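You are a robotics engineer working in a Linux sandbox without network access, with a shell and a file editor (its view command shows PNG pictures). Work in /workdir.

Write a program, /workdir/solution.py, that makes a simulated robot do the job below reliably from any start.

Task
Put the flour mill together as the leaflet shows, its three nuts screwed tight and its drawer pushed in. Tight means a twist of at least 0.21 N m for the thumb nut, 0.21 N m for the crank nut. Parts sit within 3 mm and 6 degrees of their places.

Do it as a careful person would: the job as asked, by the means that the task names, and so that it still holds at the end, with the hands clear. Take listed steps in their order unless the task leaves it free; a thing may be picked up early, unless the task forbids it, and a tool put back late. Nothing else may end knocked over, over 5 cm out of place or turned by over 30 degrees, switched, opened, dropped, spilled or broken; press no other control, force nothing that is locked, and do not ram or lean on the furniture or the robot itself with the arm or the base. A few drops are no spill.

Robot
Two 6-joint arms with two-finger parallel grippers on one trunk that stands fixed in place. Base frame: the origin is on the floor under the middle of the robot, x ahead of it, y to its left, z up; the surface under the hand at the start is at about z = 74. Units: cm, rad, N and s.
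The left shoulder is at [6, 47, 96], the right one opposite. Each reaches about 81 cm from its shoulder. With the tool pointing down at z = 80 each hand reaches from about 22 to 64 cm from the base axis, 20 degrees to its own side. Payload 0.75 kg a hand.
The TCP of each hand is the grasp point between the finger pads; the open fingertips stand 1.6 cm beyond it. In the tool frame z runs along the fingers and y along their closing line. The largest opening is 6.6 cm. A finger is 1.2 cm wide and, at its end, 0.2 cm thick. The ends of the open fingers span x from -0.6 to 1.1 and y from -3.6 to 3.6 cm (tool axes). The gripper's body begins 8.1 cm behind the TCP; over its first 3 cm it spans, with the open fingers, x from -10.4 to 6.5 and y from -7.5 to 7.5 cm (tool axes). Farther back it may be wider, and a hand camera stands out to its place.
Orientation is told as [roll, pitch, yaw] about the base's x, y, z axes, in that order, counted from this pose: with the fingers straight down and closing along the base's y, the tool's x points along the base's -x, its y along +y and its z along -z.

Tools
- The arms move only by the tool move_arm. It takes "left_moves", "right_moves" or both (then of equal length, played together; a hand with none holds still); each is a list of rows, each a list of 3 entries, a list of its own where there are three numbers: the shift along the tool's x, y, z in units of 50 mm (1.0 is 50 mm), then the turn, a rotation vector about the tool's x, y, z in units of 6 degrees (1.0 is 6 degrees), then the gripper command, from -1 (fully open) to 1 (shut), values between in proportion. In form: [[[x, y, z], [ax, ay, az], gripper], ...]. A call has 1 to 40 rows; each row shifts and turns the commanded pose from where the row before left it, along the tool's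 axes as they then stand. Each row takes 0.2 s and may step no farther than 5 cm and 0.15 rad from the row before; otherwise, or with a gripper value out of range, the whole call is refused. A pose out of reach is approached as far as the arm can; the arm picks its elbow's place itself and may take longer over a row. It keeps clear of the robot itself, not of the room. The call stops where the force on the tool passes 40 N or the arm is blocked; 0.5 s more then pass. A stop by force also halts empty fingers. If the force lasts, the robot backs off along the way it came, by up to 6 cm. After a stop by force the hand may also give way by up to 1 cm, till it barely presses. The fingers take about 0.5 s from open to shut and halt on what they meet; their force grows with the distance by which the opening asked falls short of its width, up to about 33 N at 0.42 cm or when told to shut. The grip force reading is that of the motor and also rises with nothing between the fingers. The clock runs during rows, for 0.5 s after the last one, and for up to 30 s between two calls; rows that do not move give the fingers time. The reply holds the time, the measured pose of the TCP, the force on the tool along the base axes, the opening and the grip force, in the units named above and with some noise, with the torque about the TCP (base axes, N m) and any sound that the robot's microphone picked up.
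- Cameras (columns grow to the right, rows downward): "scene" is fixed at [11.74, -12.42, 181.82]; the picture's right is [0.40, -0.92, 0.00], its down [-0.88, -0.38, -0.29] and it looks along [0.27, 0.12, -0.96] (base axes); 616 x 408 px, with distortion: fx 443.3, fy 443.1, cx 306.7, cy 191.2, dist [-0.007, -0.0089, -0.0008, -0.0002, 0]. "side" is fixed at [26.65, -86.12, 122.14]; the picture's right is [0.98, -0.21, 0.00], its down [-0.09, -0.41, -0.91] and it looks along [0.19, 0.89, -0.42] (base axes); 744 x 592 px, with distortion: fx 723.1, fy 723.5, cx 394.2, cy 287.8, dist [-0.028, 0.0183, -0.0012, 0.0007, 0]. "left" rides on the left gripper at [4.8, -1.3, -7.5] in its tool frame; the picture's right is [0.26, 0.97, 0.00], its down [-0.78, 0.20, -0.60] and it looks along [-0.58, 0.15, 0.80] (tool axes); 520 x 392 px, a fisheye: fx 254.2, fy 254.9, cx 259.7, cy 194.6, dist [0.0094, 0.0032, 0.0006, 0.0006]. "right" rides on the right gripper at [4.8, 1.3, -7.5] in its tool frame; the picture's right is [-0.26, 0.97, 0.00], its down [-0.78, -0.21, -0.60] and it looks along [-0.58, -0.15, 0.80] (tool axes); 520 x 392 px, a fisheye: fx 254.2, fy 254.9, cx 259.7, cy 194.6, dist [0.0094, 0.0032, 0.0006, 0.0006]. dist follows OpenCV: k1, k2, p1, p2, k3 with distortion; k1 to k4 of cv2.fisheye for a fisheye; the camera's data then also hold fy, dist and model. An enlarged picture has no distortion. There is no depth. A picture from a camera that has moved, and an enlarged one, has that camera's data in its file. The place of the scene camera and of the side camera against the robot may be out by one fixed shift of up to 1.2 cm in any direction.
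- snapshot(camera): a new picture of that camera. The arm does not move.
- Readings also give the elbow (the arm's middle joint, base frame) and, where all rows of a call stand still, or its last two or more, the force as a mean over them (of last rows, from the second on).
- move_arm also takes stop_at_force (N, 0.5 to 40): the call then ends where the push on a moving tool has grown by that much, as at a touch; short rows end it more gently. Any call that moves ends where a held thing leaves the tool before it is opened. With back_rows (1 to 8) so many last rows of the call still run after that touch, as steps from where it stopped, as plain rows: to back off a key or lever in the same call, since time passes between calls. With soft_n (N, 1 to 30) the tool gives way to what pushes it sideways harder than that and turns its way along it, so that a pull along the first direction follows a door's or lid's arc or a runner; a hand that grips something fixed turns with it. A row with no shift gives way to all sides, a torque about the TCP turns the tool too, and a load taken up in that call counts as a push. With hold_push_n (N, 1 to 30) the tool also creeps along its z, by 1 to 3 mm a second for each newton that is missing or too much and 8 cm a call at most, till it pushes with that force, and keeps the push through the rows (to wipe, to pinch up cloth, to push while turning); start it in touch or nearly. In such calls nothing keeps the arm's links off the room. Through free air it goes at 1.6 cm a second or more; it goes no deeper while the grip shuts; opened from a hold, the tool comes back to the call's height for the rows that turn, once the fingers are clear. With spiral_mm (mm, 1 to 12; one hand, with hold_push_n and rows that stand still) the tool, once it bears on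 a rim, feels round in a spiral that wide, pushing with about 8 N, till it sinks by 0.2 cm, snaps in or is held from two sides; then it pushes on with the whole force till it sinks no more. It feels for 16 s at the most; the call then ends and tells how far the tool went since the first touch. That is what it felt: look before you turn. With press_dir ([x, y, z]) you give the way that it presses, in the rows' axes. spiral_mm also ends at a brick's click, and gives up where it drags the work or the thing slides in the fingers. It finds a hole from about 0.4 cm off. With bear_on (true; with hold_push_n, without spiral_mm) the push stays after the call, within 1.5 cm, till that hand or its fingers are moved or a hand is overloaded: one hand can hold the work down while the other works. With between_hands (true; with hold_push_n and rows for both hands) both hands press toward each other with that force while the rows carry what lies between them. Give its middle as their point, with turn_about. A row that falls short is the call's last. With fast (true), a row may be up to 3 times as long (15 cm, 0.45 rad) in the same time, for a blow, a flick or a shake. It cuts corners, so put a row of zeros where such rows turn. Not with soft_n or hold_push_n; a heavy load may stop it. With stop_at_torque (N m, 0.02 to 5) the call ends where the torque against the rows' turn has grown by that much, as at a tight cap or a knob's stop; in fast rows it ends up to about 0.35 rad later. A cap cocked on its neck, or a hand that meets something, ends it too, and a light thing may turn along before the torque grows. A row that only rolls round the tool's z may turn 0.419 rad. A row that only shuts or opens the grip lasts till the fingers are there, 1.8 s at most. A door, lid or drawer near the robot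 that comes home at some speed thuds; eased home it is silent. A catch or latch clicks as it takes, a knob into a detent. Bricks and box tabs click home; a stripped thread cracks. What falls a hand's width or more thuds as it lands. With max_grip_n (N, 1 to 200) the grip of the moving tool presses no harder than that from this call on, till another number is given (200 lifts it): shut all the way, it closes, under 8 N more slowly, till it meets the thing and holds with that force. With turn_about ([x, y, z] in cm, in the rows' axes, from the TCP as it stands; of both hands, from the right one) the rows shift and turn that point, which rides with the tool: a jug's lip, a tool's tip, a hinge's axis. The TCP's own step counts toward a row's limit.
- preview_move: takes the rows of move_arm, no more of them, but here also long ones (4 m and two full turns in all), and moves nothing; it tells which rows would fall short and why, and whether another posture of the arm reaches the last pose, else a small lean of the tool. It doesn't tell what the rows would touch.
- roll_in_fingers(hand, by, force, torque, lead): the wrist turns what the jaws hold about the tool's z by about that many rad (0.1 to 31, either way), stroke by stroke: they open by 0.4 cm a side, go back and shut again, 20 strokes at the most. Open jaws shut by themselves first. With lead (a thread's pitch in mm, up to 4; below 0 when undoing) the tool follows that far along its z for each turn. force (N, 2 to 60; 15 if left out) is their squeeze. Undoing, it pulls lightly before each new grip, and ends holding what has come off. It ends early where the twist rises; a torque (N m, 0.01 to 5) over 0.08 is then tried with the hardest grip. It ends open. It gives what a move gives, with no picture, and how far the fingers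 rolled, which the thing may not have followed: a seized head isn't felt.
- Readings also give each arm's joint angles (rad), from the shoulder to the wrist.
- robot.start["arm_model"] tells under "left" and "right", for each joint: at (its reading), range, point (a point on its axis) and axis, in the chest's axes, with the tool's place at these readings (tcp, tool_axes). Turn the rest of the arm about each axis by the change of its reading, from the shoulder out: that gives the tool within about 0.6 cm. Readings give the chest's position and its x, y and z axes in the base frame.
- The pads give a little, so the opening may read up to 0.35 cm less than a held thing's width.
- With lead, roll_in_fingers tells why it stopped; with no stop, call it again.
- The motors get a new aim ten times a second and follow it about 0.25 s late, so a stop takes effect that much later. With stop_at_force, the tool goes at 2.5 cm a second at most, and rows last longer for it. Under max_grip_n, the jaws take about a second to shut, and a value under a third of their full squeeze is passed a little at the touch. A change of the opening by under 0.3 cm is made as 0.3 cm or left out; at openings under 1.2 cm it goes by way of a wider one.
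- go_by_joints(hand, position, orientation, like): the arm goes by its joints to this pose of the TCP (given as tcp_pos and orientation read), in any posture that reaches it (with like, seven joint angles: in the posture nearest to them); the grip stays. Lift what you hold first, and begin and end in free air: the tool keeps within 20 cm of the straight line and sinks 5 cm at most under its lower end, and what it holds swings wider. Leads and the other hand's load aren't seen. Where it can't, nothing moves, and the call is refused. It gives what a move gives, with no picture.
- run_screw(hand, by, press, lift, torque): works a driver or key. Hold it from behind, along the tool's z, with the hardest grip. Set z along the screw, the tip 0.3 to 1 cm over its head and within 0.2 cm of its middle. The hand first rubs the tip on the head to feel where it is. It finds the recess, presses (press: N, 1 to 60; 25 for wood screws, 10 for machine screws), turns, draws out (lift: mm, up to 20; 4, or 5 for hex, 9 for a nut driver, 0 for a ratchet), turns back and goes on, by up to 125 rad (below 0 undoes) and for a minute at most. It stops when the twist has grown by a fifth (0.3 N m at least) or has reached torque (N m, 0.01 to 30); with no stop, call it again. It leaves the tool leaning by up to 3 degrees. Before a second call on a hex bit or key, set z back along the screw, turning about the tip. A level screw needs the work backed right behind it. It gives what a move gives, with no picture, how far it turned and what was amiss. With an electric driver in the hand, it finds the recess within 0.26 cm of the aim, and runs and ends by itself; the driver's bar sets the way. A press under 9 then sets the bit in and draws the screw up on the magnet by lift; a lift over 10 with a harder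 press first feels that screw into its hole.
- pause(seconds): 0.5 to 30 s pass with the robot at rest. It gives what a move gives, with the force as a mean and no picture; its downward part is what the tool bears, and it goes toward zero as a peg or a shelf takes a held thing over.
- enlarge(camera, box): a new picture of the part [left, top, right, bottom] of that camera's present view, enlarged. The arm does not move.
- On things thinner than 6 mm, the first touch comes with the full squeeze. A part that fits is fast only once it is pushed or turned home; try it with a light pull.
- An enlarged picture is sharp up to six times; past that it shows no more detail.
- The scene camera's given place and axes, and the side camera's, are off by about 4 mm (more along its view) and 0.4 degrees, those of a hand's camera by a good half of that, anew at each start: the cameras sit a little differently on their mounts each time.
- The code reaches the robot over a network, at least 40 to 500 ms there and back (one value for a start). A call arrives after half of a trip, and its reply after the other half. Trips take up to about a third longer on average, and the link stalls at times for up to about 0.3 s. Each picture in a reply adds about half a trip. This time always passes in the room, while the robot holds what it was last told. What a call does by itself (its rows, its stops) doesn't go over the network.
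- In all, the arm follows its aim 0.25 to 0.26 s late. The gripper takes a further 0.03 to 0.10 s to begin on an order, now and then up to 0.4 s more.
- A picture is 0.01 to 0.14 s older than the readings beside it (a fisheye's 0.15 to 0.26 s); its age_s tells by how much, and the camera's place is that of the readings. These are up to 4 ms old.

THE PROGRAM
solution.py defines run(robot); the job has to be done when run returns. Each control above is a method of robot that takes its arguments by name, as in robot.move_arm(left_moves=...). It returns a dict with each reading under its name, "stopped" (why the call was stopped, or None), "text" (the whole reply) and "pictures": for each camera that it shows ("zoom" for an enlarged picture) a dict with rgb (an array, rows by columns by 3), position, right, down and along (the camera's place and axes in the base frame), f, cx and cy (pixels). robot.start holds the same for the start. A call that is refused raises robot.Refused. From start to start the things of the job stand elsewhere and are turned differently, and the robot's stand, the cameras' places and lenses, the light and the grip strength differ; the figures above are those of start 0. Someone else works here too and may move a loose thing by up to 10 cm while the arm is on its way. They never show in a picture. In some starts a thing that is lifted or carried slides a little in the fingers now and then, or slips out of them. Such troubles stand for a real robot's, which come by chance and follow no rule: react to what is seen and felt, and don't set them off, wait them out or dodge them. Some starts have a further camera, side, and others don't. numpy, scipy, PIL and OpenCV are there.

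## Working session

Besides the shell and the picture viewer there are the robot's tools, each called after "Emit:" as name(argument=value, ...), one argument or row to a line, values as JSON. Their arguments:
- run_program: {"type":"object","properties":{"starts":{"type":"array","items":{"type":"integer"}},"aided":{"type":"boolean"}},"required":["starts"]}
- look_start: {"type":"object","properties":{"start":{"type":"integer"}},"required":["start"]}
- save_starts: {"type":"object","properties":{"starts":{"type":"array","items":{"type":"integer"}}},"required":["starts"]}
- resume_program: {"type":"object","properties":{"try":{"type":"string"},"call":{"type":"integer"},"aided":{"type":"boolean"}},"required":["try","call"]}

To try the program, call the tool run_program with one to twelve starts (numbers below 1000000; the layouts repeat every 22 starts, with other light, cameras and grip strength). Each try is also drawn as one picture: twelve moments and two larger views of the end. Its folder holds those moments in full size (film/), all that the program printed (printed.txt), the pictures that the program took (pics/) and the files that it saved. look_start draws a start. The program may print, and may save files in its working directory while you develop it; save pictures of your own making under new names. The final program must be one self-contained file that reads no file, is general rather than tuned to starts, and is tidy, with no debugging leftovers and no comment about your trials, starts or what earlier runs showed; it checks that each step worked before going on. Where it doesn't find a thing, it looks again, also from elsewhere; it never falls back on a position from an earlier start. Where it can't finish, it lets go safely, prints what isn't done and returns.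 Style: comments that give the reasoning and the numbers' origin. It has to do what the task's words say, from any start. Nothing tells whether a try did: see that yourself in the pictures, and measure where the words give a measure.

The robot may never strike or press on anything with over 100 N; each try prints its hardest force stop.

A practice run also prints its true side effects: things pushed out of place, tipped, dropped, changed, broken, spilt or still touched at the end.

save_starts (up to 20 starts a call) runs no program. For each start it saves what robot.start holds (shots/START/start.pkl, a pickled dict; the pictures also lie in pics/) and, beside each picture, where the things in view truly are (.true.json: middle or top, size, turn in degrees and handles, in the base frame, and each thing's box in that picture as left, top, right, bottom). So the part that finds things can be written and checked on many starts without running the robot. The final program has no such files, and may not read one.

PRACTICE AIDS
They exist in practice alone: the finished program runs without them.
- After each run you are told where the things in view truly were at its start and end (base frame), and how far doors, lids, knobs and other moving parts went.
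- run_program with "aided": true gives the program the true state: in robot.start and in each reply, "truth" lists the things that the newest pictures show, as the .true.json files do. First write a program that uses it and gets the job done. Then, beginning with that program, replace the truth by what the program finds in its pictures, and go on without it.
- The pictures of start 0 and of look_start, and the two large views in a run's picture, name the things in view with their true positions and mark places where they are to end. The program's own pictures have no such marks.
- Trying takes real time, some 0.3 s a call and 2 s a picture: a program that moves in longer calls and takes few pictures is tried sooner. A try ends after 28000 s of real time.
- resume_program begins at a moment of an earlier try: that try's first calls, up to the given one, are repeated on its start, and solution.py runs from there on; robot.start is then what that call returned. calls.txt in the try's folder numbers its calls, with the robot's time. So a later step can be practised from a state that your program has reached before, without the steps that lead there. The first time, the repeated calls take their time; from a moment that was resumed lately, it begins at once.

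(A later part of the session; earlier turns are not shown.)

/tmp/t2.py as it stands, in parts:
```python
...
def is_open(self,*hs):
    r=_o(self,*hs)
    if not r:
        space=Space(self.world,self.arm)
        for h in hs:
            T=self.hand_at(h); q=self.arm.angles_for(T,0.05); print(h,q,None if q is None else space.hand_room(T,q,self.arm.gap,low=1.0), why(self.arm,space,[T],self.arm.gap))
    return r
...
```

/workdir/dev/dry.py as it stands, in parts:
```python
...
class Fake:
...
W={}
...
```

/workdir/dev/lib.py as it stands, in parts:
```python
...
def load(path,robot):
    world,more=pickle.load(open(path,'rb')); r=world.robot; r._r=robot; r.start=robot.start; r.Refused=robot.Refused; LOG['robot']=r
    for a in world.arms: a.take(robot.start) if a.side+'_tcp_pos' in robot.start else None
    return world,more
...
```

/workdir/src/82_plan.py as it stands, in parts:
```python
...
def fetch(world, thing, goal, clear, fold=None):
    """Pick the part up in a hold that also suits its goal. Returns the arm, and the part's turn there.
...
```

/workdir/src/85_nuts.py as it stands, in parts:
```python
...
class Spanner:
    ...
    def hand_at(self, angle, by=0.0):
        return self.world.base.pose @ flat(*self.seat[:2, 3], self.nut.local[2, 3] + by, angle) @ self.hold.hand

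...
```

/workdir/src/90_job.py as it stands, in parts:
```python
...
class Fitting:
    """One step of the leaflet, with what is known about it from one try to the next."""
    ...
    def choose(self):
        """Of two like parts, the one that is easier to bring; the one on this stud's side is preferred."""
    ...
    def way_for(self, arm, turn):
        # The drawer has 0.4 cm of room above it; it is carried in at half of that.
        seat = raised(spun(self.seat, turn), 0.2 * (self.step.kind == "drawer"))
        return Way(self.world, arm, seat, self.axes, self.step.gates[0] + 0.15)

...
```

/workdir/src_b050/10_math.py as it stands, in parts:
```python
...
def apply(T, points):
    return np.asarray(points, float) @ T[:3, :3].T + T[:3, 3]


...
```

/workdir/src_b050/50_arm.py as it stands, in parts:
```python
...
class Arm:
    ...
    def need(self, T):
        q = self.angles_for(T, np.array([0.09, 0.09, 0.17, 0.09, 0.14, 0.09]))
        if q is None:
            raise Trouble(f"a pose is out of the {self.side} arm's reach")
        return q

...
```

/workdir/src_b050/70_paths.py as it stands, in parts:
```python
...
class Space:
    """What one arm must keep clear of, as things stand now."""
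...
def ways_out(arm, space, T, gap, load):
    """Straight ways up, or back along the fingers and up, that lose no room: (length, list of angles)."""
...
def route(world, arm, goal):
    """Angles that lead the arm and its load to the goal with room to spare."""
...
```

```bash
cd /workdir; grep -v '   fit' runs/052_start88/log.txt | grep -E 'stroke|swing|####|!!|behind|crank|drawer' | cut -c1-130 | awk '/stroke/{ if ($3<0.16 || NR%4==0) print; next} {print}' | tail -130; cat logs/top0.txt | cut -c1-260
```

```text
    guess drawer [ 38.7  -35.93  74.  ] 88 0 score 0.205 merit 0.72 colour 0.58 n 961
    guess crank [ 49.59 -30.93  74.  ] 88 0 score 0.223 merit 0.66 colour 0.61 n 392
    guess crank nut [39.06 21.92 76.  ] -93 0 score 0.178 merit 0.83 colour 0.50 n 95
##### lower bushing clock 70.3 cpu 25
##### spindle clock 123.2 cpu 27
##### cone burr clock 165.0 cpu 32
##### burr housing clock 224.1 cpu 36
##### first spacer clock 285.2 cpu 40
!! no clear way for the left arm call 220 clock 306.9
!! no clear way for the left arm call 223 clock 309.6
!! no clear way for the left arm call 226 clock 312.8
!! no clear way for the left arm call 229 clock 315.9
##### second spacer clock 400.2 cpu 48
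!! the spacer is not where it was call 297 clock 418.8
##### hopper clock 475.4 cpu 52
##### bridge clock 537.3 cpu 56
##### upper bushing clock 666.8 cpu 59
##### first thumb nut clock 719.2 cpu 61
   swing left [105.  75.  45.  15. -15.] idle [ 0.01 -0.04  0.09  0.04]
   stroke h 0.56 gap 2.66 twist 0.05 tight 0.00
   stroke h 0.43 gap 2.56 twist 0.02 tight 0.00
   stroke h 0.29 gap 2.48 twist 0.09 tight 0.00
   stroke h 0.16 gap 2.52 twist 0.06 tight 0.00
   stroke h 0.13 gap 2.66 twist 0.05 tight 0.00
   stroke h 0.12 gap 2.66 twist 0.07 tight 0.00
   stroke h 0.11 gap 2.66 twist 0.07 tight 0.00
   stroke h 0.10 gap 2.66 twist -0.03 tight 0.00
   stroke h 0.10 gap 2.66 twist 0.08 tight 0.00
   stroke h 0.09 gap 2.48 twist 0.04 tight 0.40
   stroke h 0.08 gap 2.63 twist 0.03 tight 0.40
   stroke h 0.07 gap 2.63 twist 0.02 tight 0.40
   stroke h 0.06 gap 2.52 twist -0.04 tight 0.80
   stroke h 0.05 gap 2.52 twist 0.04 tight 1.20
##### second thumb nut clock 1004.8 cpu 69
   swing right [210.   176.25 142.5  108.75  75.  ] idle [0.1  0.02 0.05 0.07]
   stroke h 0.44 gap 2.48 twist 0.07 tight 0.00
   stroke h 0.32 gap 2.48 twist 0.04 tight 0.00
   stroke h 0.18 gap 2.48 twist 0.06 tight 0.00
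   stroke h 0.13 gap 2.48 twist 0.02 tight 0.00
   stroke h 0.13 gap 2.48 twist 0.02 tight 0.00
   stroke h 0.12 gap 2.48 twist -0.01 tight 0.00
   stroke h 0.11 gap 2.48 twist 0.06 tight 0.00
   stroke h 0.10 gap 2.48 twist 0.06 tight 0.00
   stroke h 0.09 gap 2.48 twist 0.01 tight 0.00
   stroke h 0.08 gap 2.48 twist -0.04 tight 0.00
   stroke h 0.07 gap 2.48 twist 0.06 tight 0.00
   stroke h 0.06 gap 2.48 twist 0.02 tight 0.00
   stroke h 0.05 gap 2.52 twist -0.04 tight 0.00
   stroke h 0.04 gap 2.48 twist -0.01 tight 0.00
   stroke h 0.03 gap 2.48 twist 0.10 tight 0.00
   stroke h 0.02 gap 2.48 twist 0.25 tight 0.20
   stroke h 0.01 gap 2.56 twist 0.43 tight 1.52
##### crank clock 1330.3 cpu 81
== saved 842 crank clock 1330.3
  take crank right (0,30 toll 0.0) -0.75 0 180
   check crank -0.06 0.07 0.0 4.0 138
      truth: crank [50.5, 1.5, 95.1] yaw 47.0 tilt 4
##### crank nut clock 1377.4 cpu 86
== saved 879 crank_nut clock 1377.4
  take crank nut left (22,35 toll 0.0) -0.36 135 15
   check crank nut -0.08 0.11 0.67 0.8 15
   crank left 138 94
      behind -0.03707162823516391
   crank right 99 0
      behind -0.15762722889189618
   crank right 10 0
      behind -0.8683993100906489
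   crank right 7 0
      behind -0.11052413579793362
      behind 0.31257066445307824
   swing left [ 60.    18.75 -22.5 ] idle [-0.01  0.12]
   stroke h 0.58 gap 2.70 twist -0.02 tight 0.00
   stroke h 0.50 gap 2.74 twist -0.03 tight 0.00
   stroke h 0.42 gap 2.70 twist -0.05 tight 0.00
   stroke h 0.33 gap 2.70 twist -0.04 tight 0.00
   stroke h 0.24 gap 2.66 twist -0.03 tight 0.00
   stroke h 0.15 gap 2.66 twist -0.07 tight 0.00
   stroke h 0.13 gap 2.70 twist 0.01 tight 0.00
   stroke h 0.11 gap 2.70 twist 0.07 tight 0.00
   stroke h 0.10 gap 2.70 twist 0.00 tight 0.00
   stroke h 0.07 gap 2.70 twist 0.08 tight 0.00
   stroke h 0.06 gap 2.70 twist 0.05 tight 0.00
   stroke h 0.05 gap 2.70 twist 0.04 tight 0.00
   stroke h 0.04 gap 2.70 twist 0.04 tight 0.00
   stroke h 0.04 gap 2.70 twist 0.17 tight 0.00
   stroke h 0.02 gap 2.74 twist 0.42 tight 0.88
   stroke h 0.05 gap 2.70 twist 0.37 tight 1.56
      truth: crank [46.5, -7.2, 95.4] yaw -95.0 tilt 0
      truth: crank nut [47.0, -2.4, 95.7] yaw 85.0 tilt 0
##### drawer clock 1940.6 cpu 120
== saved 1210 drawer clock 1940.6
  aside drawer [34.   -2.99] 180 0
  take drawer right (0,0 toll 0.8) -1.54 0 0
  take drawer left (90,30 toll 0.1) -1.95 0 0
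   check drawer -0.07 -0.06 4.07 0.3 -1
   drawer 2.0 True [-0.    0.02 -0.05]
   crank right -4 0
      behind 0.2262433516996964
OK   bushing lean 180 [30. 16.] 71s | ->bushing [34. -3.] lean 180: bushing l (0,180 toll 1.0) -2.3 ->thumb nut [49. 12.] lean 0: thumb nut l (0,15 toll 0.4) -1.0 ->housing [ 28. -21.] lean 0: housing r (0,42 toll 0.0) -0.8 ->bushing [34.  1.] lean 90: bushing
OK   bushing lean 63 [43. 12.] 5s | ->bushing [37.  3.] lean 0: bushing l (0,50 toll 1.7) -4.7 bushing r (0,35 toll 0.0) -0.9
OK   bushing lean 90 [37. -5.] 22s | ->bushing [38. -0.] lean 63: bushing l (0,70 toll 1.0) -4.2 ->bushing [37.  3.] lean 0: bushing r (0,42 toll 0.1) -0.8 bushing r (0,35 toll 0.0) -0.9
OK   spindle lean 93 [27. 14.] 8s | ->spindle [26. 15.] lean 93: spindle l (10,90 toll 1.7) -4.0 spindle r (80,60 up toll 1.7) -7.2
OK   burr lean 107 [ 40. -16.] 79s | ->burr [34. -5.] lean 107: burr r (0,100 toll 1.0) -2.3 ->thumb nut [49. 12.] lean 0: thumb nut l (0,35 toll 0.0) -1.0 ->housing [ 28. -21.] lean 0: housing r (0,42 toll 0.0) -0.8 ->burr [31.  1.] lean 107: burr l (0,100 up
FAIL no hand can get at the burr burr lean 180 [32.  6.] 8s |
OK   housing lean 180 [30. -7.] 144s | ->housing [45. 12.] lean 128: housing l (165,150 up toll 1.0) -2.2 ->thumb nut [ 28. -15.] lean 0: thumb nut l (0,35 toll 0.0) -0.8 ->thumb nut [28. 15.] lean 0: thumb nut r (0,35 toll 0.0) -0.4 ->housing [34. -2.] lean 1
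OK   housing lean 90 [33. -4.] 10s | ->housing [ 31. -15.] lean 0: housing r (45,40 up toll 1.0) -3.8 housing r (-90,42 toll 0.0) -2.6
OK   housing lean 90 [ 30. -11.] 8s | ->housing [ 31. -18.] lean 0: housing r (75,60 toll 1.0) -3.2 housing r (-90,42 toll 0.0) -1.7
OK   housing lean 90 [ 31. -10.] 43s | ->housing [30. -8.] lean 90: housing r (75,100 toll 1.0) -2.1 ->housing [28. -9.] lean 0: housing l (75,48 toll 0.3) -1.8 housing l (-90,42 toll 0.0) -2.1
FAIL no clear way for the right arm housing lean 128 [35. -9.] 70s | ->housing [29. 10.] lean 134: housing r (15,120 up toll 1.0) -2.1 ->thumb nut [ 34. -18.] lean 0: thumb nut r (0,25 toll 0.3) -1.1
OK   housing lean 128 [ 32. -14.] 56s | ->housing [32. -5.] lean 90: housing r (135,80 up toll 1.0) -4.1 ->housing [ 34. -15.] lean 0: housing r (135,60 toll 1.0) -3.1 ->housing [34. -6.] lean 0: housing l (120,35 toll 0.1) -1.0 housing r (-90,42 toll 0.0) -1.
OK   housing lean 134 [30. -8.] 46s | ->housing [36. -7.] lean 90: housing r (45,90 toll 1.0) -5.2 ->housing [ 28. -15.] lean 0: housing r (90,50 up toll 1.0) -3.4 housing r (-90,42 toll 0.0) -1.7
OK   housing lean 134 [ 33. -14.] 94s | ->housing [27. -8.] lean 128: housing r (165,120 toll 1.0) -2.0 ->housing [32. -8.] lean 90: housing l (135,80 up toll 1.0) -3.6 ->housing [ 28. -12.] lean 0: housing l (135,48 toll 0.3) -2.1 ->housing [34. -9.] lean 0: 
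OK   spacer lean 90 [38. -2.] 10s | ->spacer [37. -9.] lean 90: spacer r (0,80 up toll 1.7) -4.8 ->spacer [ 37. -15.] lean 0: spacer r (0,60 toll 1.7) -4.3 spacer r (0,42 toll 0.0) -0.9
OK   hopper lean 180 [ 30. -10.] 29s | ->hopper [ 36. -14.] lean 67: hopper r (0,130 toll 1.7) -5.2 ->hopper [ 31. -15.] lean 0: hopper r (0,36 toll 0.0) -0.1 hopper r (0,36 toll 0.0) -0.2
OK   hopper lean 67 [ 42. -17.] 5s | ->hopper [ 31. -15.] lean 0: hopper r (0,36 toll 0.0) -0.9 hopper r (0,36 toll 0.0) -0.2
FAIL no hand can get at the bridge bridge lean 90 [ 39. -13.] 0s |
OK   thumb nut lean 180 [31.  8.] 30s | ->thumb nut [31. -2.] lean 90: thumb nut l (0,130 up toll 1.7) -5.8 ->thumb nut [34. -9.] lean 0: thumb nut r (0,40 up toll 1.0) -3.8 thumb nut l (0,35 toll 0.0) -0.3
OK   thumb nut lean 90 [43. 15.] 15s | ->thumb nut [28. 12.] lean 0: thumb nut l (0,40 up toll 1.0) -3.7 thumb nut r (0,35 toll 0.0) -0.4
OK   crank lean 84 [41. 13.] 7s | ->crank [32.  8.] lean 0: crank l (90,50 toll 1.0) -2.5 crank r (180,12 toll 0.6) -2.3
OK   crank lean 84 [ 36. -16.] 34s | ->crank [36. -2.] lean 84: crank r (-90,100 toll 1.0) -2.4 ->crank [ 37. -11.] lean 0: crank l (-90,50 toll 1.0) -3.1 crank r (0,42 toll 0.4) -3.8
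FAIL no hand can take the crank to its place crank lean 156 [31. -8.] 94s | ->crank [33. -3.] lean 156: crank r (120,160 toll 1.0) -2.4 ->crank [25.  1.] lean 156: crank l (120,150 up toll 1.0) -2.3 ->crank [33. -3.] lean 156: crank l (120,150 up toll 1.0) -2.
FAIL no hand can take the crank to its place crank lean 156 [28.  9.] 101s | ->crank [35. -3.] lean 156: crank l (-90,140 toll 1.7) -4.1 ->crank [35. -9.] lean 156: crank r (-120,160 toll 1.0) -2.0 ->crank [35. -3.] lean 156: crank r (-120,160 toll 1.0) -2.0 -
OK   crank nut lean 180 [ 38. -16.] 21s | ->crank nut [33. -4.] lean 90: crank nut r (23,140 toll 1.0) -5.2 ->crank nut [37.  9.] lean 0: crank nut l (0,50 toll 1.7) -5.4 crank nut r (22,35 toll 0.0) -0.2
OK   crank nut lean 69 [ 49. -17.] 10s | ->crank nut [37.  3.] lean 0: crank nut r (23,42 toll 0.1) -1.4 crank nut r (22,35 toll 0.0) -0.2
OK   crank nut lean 90 [39. 16.] 12s | ->crank nut [37.  6.] lean 0: crank nut l (23,50 toll 1.0) -3.4 crank nut r (22,35 toll 0.0) -0.3
FAIL no hand can take the drawer to its place drawer lean 179 [ 48. -21.] 126s | ->drawer [31. -0.] lean 179: drawer r (90,180 toll 1.0) -2.0 ->drawer [34. 12.] lean 179: drawer l (90,180 toll 1.0) -2.0 ->drawer [31. -0.] lean 179: drawer l (90,180 toll 1.0) -
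FAIL no hand can get at the drawer drawer lean 90 [ 32. -18.] 4s |
OK   drawer lean 90 [ 36. -24.] 12s | ->drawer [31. -9.] lean 0: drawer r (0,50 toll 1.7) -4.0 ->drawer [31. -0.] lean 0: drawer r (90,12 toll 0.6) -1.6 drawer r (90,35 toll 0.0) -1.7
```

```bash
cd /workdir; ls -l --time-style=full-iso runs/052_start88/state | awk '{print $7,$9}' | cut -c1-8,19-; ls -l --time-style=full-iso runs/052_start88/ | awk '{print $7,$9}'| cut -c1-8,19-; for r in 050_start68 050_start80 050_start87; do echo $r; ls -l --time-style=full-iso runs/$r/state | awk '{print $7,$9}' | cut -c1-8,19- | tr '\n' ' '; echo; done;  grep -v '   fit' runs/052_start88/log.txt | sed -n '/##### first spacer/,/##### hopper/p' | cut -c1-150 | head -70
```

```text
 
15:34:24 0050_lower_bushing.pkl
15:35:25 0085_spindle.pkl
15:36:15 0115_cone_burr.pkl
15:37:27 0163_burr_housing.pkl
15:38:38 0206_first_spacer.pkl
15:41:01 0287_second_spacer.pkl
15:42:35 0348_hopper.pkl
15:43:49 0394_bridge.pkl
15:46:44 0486_upper_bushing.pkl
15:47:50 0526_first_thumb_nut.pkl
15:55:42 0668_second_thumb_nut.pkl
16:06:36 0842_crank.pkl
16:07:41 0879_crank_nut.pkl
16:34:20 1210_drawer.pkl
 
00:00:00 calls.txt
16:38:23 film
00:00:00 film.png
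16:37:13 log.txt
16:37:13 ov
16:37:09 pics
16:37:13 printed.txt
15:33:01 solution.py
16:34:20 state
050_start68
  14:21:48 0048_lower_bushing.pkl 14:23:16 0083_spindle.pkl 14:24:35 0117_cone_burr.pkl 14:26:43 0195_burr_housing.pkl 14:27:45 0236_first_spacer.pkl 14:31:43 0367_second_spacer.pkl 14:32:38 0408_hopper.pkl 14:33:34 0453_bridge.pkl 14:35:38 0556_upper_bushing.pkl 14:36:36 0595_first_thumb_nut.pkl 14:37:21 0625_second_thumb_nut.pkl 14:38:55 0692_crank.pkl 14:40:27 0748_crank_nut.pkl 14:41:22 0785_drawer.pkl 
050_start80
  14:20:40 0048_lower_bushing.pkl 14:22:20 0082_spindle.pkl 14:23:39 0113_cone_burr.pkl 14:25:35 0169_burr_housing.pkl 14:27:46 0242_first_spacer.pkl 14:30:27 0335_second_spacer.pkl 14:31:28 0375_hopper.pkl 14:32:30 0422_bridge.pkl 14:33:53 0472_upper_bushing.pkl 14:34:59 0520_first_thumb_nut.pkl 14:36:24 0583_second_thumb_nut.pkl 14:37:52 0644_crank.pkl 14:39:19 0694_crank_nut.pkl 14:40:12 0729_drawer.pkl 
050_start87
  14:22:19 0050_lower_bushing.pkl 14:25:07 0113_spindle.pkl 14:26:10 0148_cone_burr.pkl 14:28:21 0223_burr_housing.pkl 14:29:23 0262_first_spacer.pkl 14:31:28 0334_second_spacer.pkl 14:32:29 0374_hopper.pkl 14:34:02 0443_bridge.pkl 14:36:28 0523_upper_bushing.pkl 14:38:05 0576_first_thumb_nut.pkl 14:38:50 0607_second_thumb_nut.pkl 14:39:43 0641_crank.pkl 14:40:42 0679_crank_nut.pkl 14:41:50 0716_drawer.pkl 
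##### first spacer clock 285.2 cpu 40
== saved 206 first_spacer clock 285.2
  take spacer left (0,50 toll 0.3) -2.69 165 75
!! no clear way for the left arm call 220 clock 306.9
      truth: spacer [53.8, 38.8, 83.4] yaw -92.0 tilt 0
first spacer: no clear way for the left arm; trying again
!! no clear way for the left arm call 223 clock 309.6
first spacer: no clear way for the left arm; trying again
!! no clear way for the left arm call 226 clock 312.8
first spacer: no clear way for the left arm; trying again
!! no clear way for the left arm call 229 clock 315.9
first spacer: no clear way for the left arm; trying again
      sink 0.64 -> 0.34 push 0 [ 0.01 -0.13  0.39] [-0.67 -0.19  0.12] [2.9, -11.9, -4.1]
      sink 0.39 -> 0.09 push 0 [ 0.03 -0.09  0.21] [-0.93 -0.35  0.13] [3.0, -9.0, -2.6]
      sink 0.21 -> -0.09 push 0 [-0.09  0.03 -0.09] [-0.1   0.12  0.  ] [-3.4, 8.9, 2.0]
      sink -0.09 -> -0.39 push 0 [-0.06 -0.02 -0.17] [-0.02  0.19 -0.09] [-3.5, 9.5, 3.1]
  take spacer right (0,42 toll 0.0) -0.83 345 180
  gate 11.44
      over [ 0.1   0.01 12.14] [ 0.02 -0.14 -0.79]
      over [ 0.08 -0.   11.9 ] [-0.16 -0.3  -0.57]
      sink 11.90 -> 11.60 push 0 [ 0.01 -0.12 11.77] [-0.37 -0.42 -0.67] [7.2, 4.9, 2.1]
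      sink 11.77 -> 11.47 push 0 [-0.09 -0.03 11.52] [-0.17 -0.28 -0.89] [8.7, 5.6, 2.0]
      sink 11.52 -> 11.22 push 0 [-0.06 -0.   11.47] [-0.22 -0.61 -1.27] [8.1, 4.0, 4.4]
      sink 11.47 -> 11.17 push 2 [-0.22  0.15 10.58] [-0.16  0.95  0.34] [-7.7, -4.2, -2.0]
      sink 10.58 -> 9.08 push 0 [-0.15  0.05  8.79] [0.3  0.48 0.2 ] [0.4, -0.9, 2.9]
      sink 8.79 -> 7.29 push 0 [-0.14  0.09  7.15] [0.38 0.31 0.  ] [0.1, -1.5, 3.5]
      sink 7.15 -> 5.65 push 0 [-0.16  0.1   5.5 ] [0.26 0.3  0.06] [0.7, -1.2, 4.2]
      sink 5.50 -> 4.00 push 0 [-0.19  0.1   3.89] [0.15 0.24 0.06] [-0.5, -1.7, 4.4]
      sink 3.89 -> 2.39 push 0 [-0.2   0.08  2.3 ] [0.11 0.3  0.21] [-1.4, -3.0, 4.3]
      sink 2.30 -> 0.80 push 0 [-0.2   0.05  0.59] [-0.04  0.25  0.41] [-1.3, -3.2, 4.6]
      sink 0.59 -> 0.10 push 0 [-0.18  0.06  0.21] [-0.03  0.12  0.39] [-3.3, -5.1, 7.6]
   seat [-0.17  0.03  0.21] [-0.12  0.11  0.37]
   check first spacer -0.08 0.06 0.07 1.7 -179
      truth: spacer [46.4, -7.5, 86.0] yaw -48.0 tilt 0
##### second spacer clock 400.2 cpu 48
== saved 287 second_spacer clock 400.2
  take spacer left (0,42 toll 0.0) -0.82 180 90
!! the spacer is not where it was call 297 clock 418.8
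second spacer: the spacer is not where it was; trying again
    guess spacer [54.08 32.9  76.03] -93 0 score 0.154 merit 0.60 colour 0.61 n 91
  take spacer left (0,42 toll 0.0) -0.82 165 90
  gate 11.44
      sink 12.51 -> 12.19 push 0 [ 0.01 -0.07 12.29] [-0.06 -0.13 -0.01] [4.8, -7.9, 0.9]
      over [-0.02 -0.02 11.19] [0.11 0.03 0.2 ]
      sink 11.19 -> 9.69 push 0 [0.1  0.08 9.7 ] [-0.19  0.08  0.05] [1.3, -1.7, 3.2]
      sink 9.70 -> 8.20 push 0 [0.1  0.1  8.18] [-0.26 -0.25 -0.06] [1.5, -0.3, 2.6]
      sink 8.18 -> 6.68 push 0 [0.13 0.04 6.63] [-0.28 -0.3  -0.11] [1.6, -1.5, 2.5]
      sink 6.63 -> 5.13 push 0 [0.15 0.05 5.14] [-0.22 -0.37 -0.13] [1.2, -0.7, 3.0]
      sink 5.14 -> 3.64 push 0 [0.12 0.02 3.66] [-0.23 -0.2  -0.23] [1.9, -1.3, 3.6]
      sink 3.66 -> 2.16 push 0 [0.13 0.07 2.12] [-0.12 -0.2   0.07] [0.9, 0.0, 2.7]
      sink 2.12 -> 0.62 push 0 [0.13 0.03 0.68] [-0.14 -0.15  0.04] [0.9, -0.9, 3.7]
      sink 0.68 -> 0.10 push 0 [0.12 0.03 0.19] [-0.15 -0.13  0.02] [1.9, -1.8, 3.1]
   seat [ 0.09  0.04 -0.19] [-0.27  0.    0.13]
   check second spacer -0.09 0.19 -0.02 1.2 91
      truth: spacer [46.8, 3.7, 86.0] yaw -165.0 tilt 0
##### hopper clock 475.4 cpu 52
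```

```bash
cd /workdir; head -5 runs/052_start88/calls.txt | cut -c1-400; ls runs/052_start88/pics | head -5; ls runs/052_start88/pics | wc -l; cat runs/052_start88/pics/$(ls runs/052_start88/pics | grep json | sed -n 30p) | head -c 600; echo; du -sh runs; df -h /workdir | tail -1; sed -n '880,960p' runs/052_start88/calls.txt | cut -c1-110
```

```text
1 0.9 s go_by_joints
2 3.8 s move_arm
3 4.9 s move_arm
4 6.1 s pause
5 6.3 s enlarge
000_left.json
000_left.png
000_right.json
000_right.png
000_scene.json
540
{"position": [1.71, -82.73, 118.25], "right": [0.9023, -0.4311, 0.0], "down": [-0.152, -0.3181, -0.9358], "along": [0.4034, 0.8444, -0.3525], "f": 2238.7, "cx": 224.1, "cy": 261.7, "age_s": 0.027}
8.1G	runs
/dev/vda        252G   11G   71G  14% /
880 1384.3 s move_arm
881 1385.4 s move_arm
882 1390.3 s move_arm
883 1391.5 s pause
884 1392.7 s pause
885 1392.9 s snapshot
886 1393.4 s enlarge
887 1395.1 s move_arm
888 1396.3 s pause
889 1396.5 s enlarge
890 1398.0 s move_arm
891 1399.1 s move_arm
892 1400.4 s move_arm
893 1402.1 s move_arm
894 1403.3 s pause
895 1403.5 s enlarge
896 1410.3 s move_arm
897 1411.5 s pause
898 1411.7 s snapshot
899 1412.4 s enlarge
900 1414.3 s move_arm
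901 1415.5 s move_arm
902 1416.7 s pause
903 1416.9 s enlarge
904 1418.5 s move_arm
905 1419.4 s move_arm
906 1420.3 s move_arm
907 1421.2 s move_arm
908 1422.2 s move_arm
909 1423.1 s move_arm
910 1424.0 s move_arm
911 1426.1 s move_arm
912 1428.1 s move_arm
913 1429.3 s pause
914 1429.5 s enlarge
915 1441.9 s move_arm
916 1445.3 s move_arm
917 1446.5 s pause
918 1446.7 s snapshot
919 1447.0 s enlarge
920 1449.0 s move_arm
921 1450.3 s pause
922 1450.5 s enlarge
923 1452.1 s move_arm
924 1453.4 s move_arm
925 1454.3 s move_arm
926 1455.5 s move_arm
927 1456.4 s move_arm
928 1457.7 s move_arm
929 1460.0 s move_arm
930 1460.9 s move_arm
931 1462.7 s move_arm
932 1464.6 s move_arm
933 1465.8 s pause
934 1466.0 s snapshot
935 1466.3 s enlarge
936 1473.0 s move_arm
937 1474.3 s move_arm
938 1480.0 s move_arm
939 1481.2 s pause
940 1482.5 s pause
941 1482.7 s snapshot
942 1483.1 s enlarge
943 1485.1 s move_arm
944 1486.3 s pause
945 1486.5 s enlarge
946 1488.1 s move_arm
947 1489.2 s move_arm
948 1490.2 s move_arm
949 1491.5 s move_arm
950 1495.8 s move_arm
951 1496.7 s move_arm
952 1498.0 s move_arm
953 1500.0 s move_arm
954 1501.2 s pause
955 1501.4 s snapshot
956 1501.8 s enlarge
957 1503.9 s move_arm
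958 1508.2 s move_arm
959 1509.4 s pause
960 1509.6 s snapshot
```

```bash
cd /workdir; export OMP_NUM_THREADS=1; cat > /tmp/t4.py <<'EOF'
import sys; sys.path.insert(0,'/workdir/dev')
from dry import *
import dry as D
def real(path):
    w,_=pickle.load(open(path,'rb')); r=Fake(None); w.robot=r
    for a in w.arms: a.robot=r
    D.W['w']=w; D.W['seed']=999; return w
if __name__=='__main__':
    w=real('runs/052_start88/state/0206_first_spacer.pkl')
    f=Fitting(w,STEPS[4]); f.thing=f.choose()
    arm,turn=fetch(w,f.thing,*f.course,f.fold); way=f.way_for(arm,turn)
    goal=way.hand_at(11.44+2.5); space=Space(w,arm); load=apply(arm.held.local,arm.held.cloud)
    print(arm.q, arm.need(goal), goal[:3,3], way.is_open(0,13.94))
    for T in (arm.pose,goal):
        print([(l,round(r,2)) for l,p,r in ways_out(arm,space,T,arm.gap,load)])
    try: route(w,arm,goal); print('ok')
    except Trouble as e: print(e)
EOF
python3 /tmp/t4.py
```

```text
     take spacer left (0,50 toll 0.3) -2.69 165 75 (1s)
[-0.59  0.98  1.06  0.82  1.49 -2.08] [-1.09  1.04  0.38  0.64  1.15 -0.87] [ 46.47  -7.1  103.24] True
[(0.0, 2.91), (2.0, 4.0), (4.0, 4.0), (8.0, 4.0), (12.0, 4.0), (16.0, 4.0), (20.0, 4.0), (24.0, 4.0), (2.0, 4.0), (4.0, 4.0), (8.0, 4.0), (12.0, 4.0), (16.0, 4.0), (20.0, 4.0), (24.0, 4.0), (28.0, 4.0), (2.0, 4.0), (4.0, 4.0), (8.0, 4.0), (12.0, 4.0), (16.0, 4.0), (20.0, 4.0), (24.0, 4.0), (2.0, 4.0), (4.0, 4.0), (8.0, 4.0), (12.0, 4.0), (16.0, 4.0), (20.0, 4.0), (24.0, 4.0), (28.0, 4.0)]
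[(0.0, 2.7), (2.0, 4.0), (2.0, 4.0), (2.0, 4.0), (4.0, 4.0), (8.0, 4.0), (2.0, 4.0), (4.0, 4.0), (8.0, 4.0), (12.0, 4.0), (16.0, 4.0), (20.0, 4.0), (24.0, 4.0), (28.0, 4.0)]
ok
```

```bash
cd /workdir; ls; wc -l src/*.py; cat src/85_nuts.py
```

```text
data
dev
logs
pics
runs
shots
solution.py
src
src_b049
src_b050
src_old
start0
   135 src/10_math.py
   117 src/20_mesh.py
   193 src/30_vision.py
   160 src/40_shapes.py
    89 src/45_belief.py
   292 src/50_arm.py
   235 src/60_world.py
   124 src/70_paths.py
   183 src/75_parts.py
   238 src/80_hands.py
   362 src/81_find.py
   188 src/82_plan.py
   130 src/85_nuts.py
   149 src/87_crank.py
   169 src/88_base.py
   259 src/90_job.py
  3023 total
# ---------------------------------------------------------------------------
# Nuts. The hand cannot stand upright over the mill, which is too far away for
# that; so it stays tilted and swings about the thread's axis, stroke by stroke.
# ---------------------------------------------------------------------------

SWING_STEP = 7.5 * DEG
PITCH = 0.1          # of an M6 thread
Swing = collections.namedtuple("Swing", "merit hold first last")


def best_swing(world, arm, nut, without=(), also=()):
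    """The best clockwise stroke, of 45 to 135 degrees, on a nut that sits on its thread; or None."""
    space, n = Space(world, arm, (nut, *without), also), round(2 * math.pi / SWING_STEP)
    axis = world.base.pose @ flat(*nut.local[:3, 3])
    swings = []
    for hold in KINDS[nut.kind].holds:
        eases = [ease(space, [raised(spun(axis, k * SWING_STEP) @ hold.hand, by) for by in (0, -0.3)], hold.opening)
                 for k in range(n)]
        for first, length in itertools.product(range(n), range(6, 19)):
            run = [eases[(first - k) % n] for k in range(length + 1)]
            if None not in run:
                swings.append(Swing(2 * math.log(length) + 0.5 * (min(run) + np.mean(run)) - hold.toll,
                                    hold, first * SWING_STEP, (first - length) * SWING_STEP))
    return max(swings, key=lambda swing: swing.merit, default=None)


class Spanner:
    """A hand at work on a nut whose seat is a pose in the base's axes."""

    def __init__(self, world, arm, nut, seat, swing):
        self.world, self.arm, self.nut, self.seat, self.hold = world, arm, nut, seat, swing.hold
        # The twist is read about every 33 degrees, so that it is not always at the same spot of the nut's eight sides.
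        self.marks = np.linspace(swing.first, swing.last, round((swing.first - swing.last) / (33 * DEG)) + 1)
        self.angle = swing.first
        self.gaps = []

    @property
    def height(self):
        return self.nut.local[2, 3] - self.seat[2, 3]

    def hand_at(self, angle, by=0.0):
        return self.world.base.pose @ flat(*self.seat[:2, 3], self.nut.local[2, 3] + by, angle) @ self.hold.hand

    def swing(self, goal, by=0.0):
        """Returns the moment about the vertical (N m) at the end. Briskly, because a grip that slips creeps."""
        angles = np.linspace(self.angle, goal, int(abs(goal - self.angle) / 0.13) + 2)[1:]
        self.angle = goal
        self.arm.follow([self.arm.need(self.hand_at(angle, by)) for angle in angles], self.arm.opening > 0)
        return self.arm.reply[self.arm.side + "_moment"][2]

    def look(self):
        """The mill creeps over the table under the side loads of the strokes."""
        world, nut = self.world, self.nut
        world.base.loosen(sigmas((0.04, 0.04, 0), (0, 0, 0.3)))
        nut.loosen(sigmas((0, 0, 0.04), 0))
        world.belief.forget(nut.index[5:], [10 * DEG])
        picture = world.close_up(self.arm.side, nut, border=2.0)
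        world.see(picture, world.base, PUSHED)
        if not world.see(picture, nut, (sigmas((0.01, 0.01, 0.3), 0.1),)):
            raise Trouble(f"the {nut.kind} is not seen on its thread")

    def turn(self, mark):
        """With the nut gripped, go on to the mark; returns the moment there."""
        sunk = min(PITCH * (self.angle - mark) / (2 * math.pi), max(self.height, 0))
        self.nut.local = flat(*self.nut.local[:3, 3] - sunk * UP, mark)
        return self.swing(mark, -0.15)     # bearing down a little starts the thread

    def stroke(self, idle, near):
        """Grip and turn once. Near the seat, add up the signs that the nut is tight; 1 is enough.

        A moment is read to about 0.1 N m, so it takes one of 0.45, or two of 0.33, or three of 0.29.
        From about 0.33 on, the nut's corners force the fingers apart or the nut out of them.
        """
        arm, nut = self.arm, self.nut
        close_in(arm, self.hand_at(self.angle), 0.15)
        shut_on(arm, nut, self.hold.width)
        for mark, bias in list(zip(self.marks[1:], idle))[0 if near else -1:]:
            try:
                moment = self.turn(mark) - bias
            except Trouble:
                if not near or arm.gap > 1.0:     # anything but the nut's slipping out
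                    raise
                moment = 0.0
            forced = arm.gap - np.median(self.gaps) if near and self.gaps else 0.0
            self.gaps.append(arm.gap)
            nut.tightness += 4 * max(0.0, moment - 0.2) + 0.4 * (abs(forced) > 0.07)
            note('   stroke', 'h %.2f gap %.2f twist %.2f tight %.2f' % (self.height, arm.gap, moment, nut.tightness))
            if nut.tightness >= 1 or forced < -0.15:
                return


def screw_down(world, arm, nut, seat, swing):
    """Run the nut down and tighten it, till the fingers feel well over the 0.21 N m that are asked for."""
    spanner = Spanner(world, arm, nut, seat, swing)
    marks = spanner.marks
    arm.grip(swing.hold.opening)
    travel(world, arm, backed(spanner.hand_at(marks[0]), 3.0))
    survey(world, arm)
    spanner.look()
    arm.follow(arm.line(spanner.hand_at(marks[0]), 0.6))
    # The joints' own friction shows in the moment; a stroke with open fingers tells how much of it.
    idle = [spanner.swing(mark) for mark in marks[1:]]
    note('   swing', arm.side, marks / DEG, 'idle', np.array(idle))
    turned, start = 0.0, spanner.height
    for count in itertools.count():
        spanner.swing(marks[0])
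        near = spanner.height < 0.15
        if near or count % 2 == 0:
            spanner.look()
        if turned > (start - max(spanner.height, 0)) / PITCH * 2 * math.pi + 6 * math.pi:
            raise Trouble(f"the {nut.kind} turns, but does not draw tight")
        turned += marks[0] - marks[-1]
        spanner.stroke(idle, near)
        if nut.tightness >= 1:
            break
        arm.grip(swing.hold.opening)
    withdraw(arm, swing.hold.opening)
    spanner.look()
    if spanner.height > 0.25:
        nut.tightness = 0.0
        raise Trouble(f"the {nut.kind} binds above its seat")


def tighten_thumb_nut(world, nut, seat):
    swings = [(best_swing(world, arm, nut, (world.other(arm),)), arm) for arm in world.arms]
    swing, arm = max(swings, key=lambda pair: pair[0].merit if pair[0] else -np.inf)
    if not swing:
        raise Trouble("no hand can turn the thumb nut")
    park(world, world.other(arm))
    screw_down(world, arm, nut, seat, swing)
```

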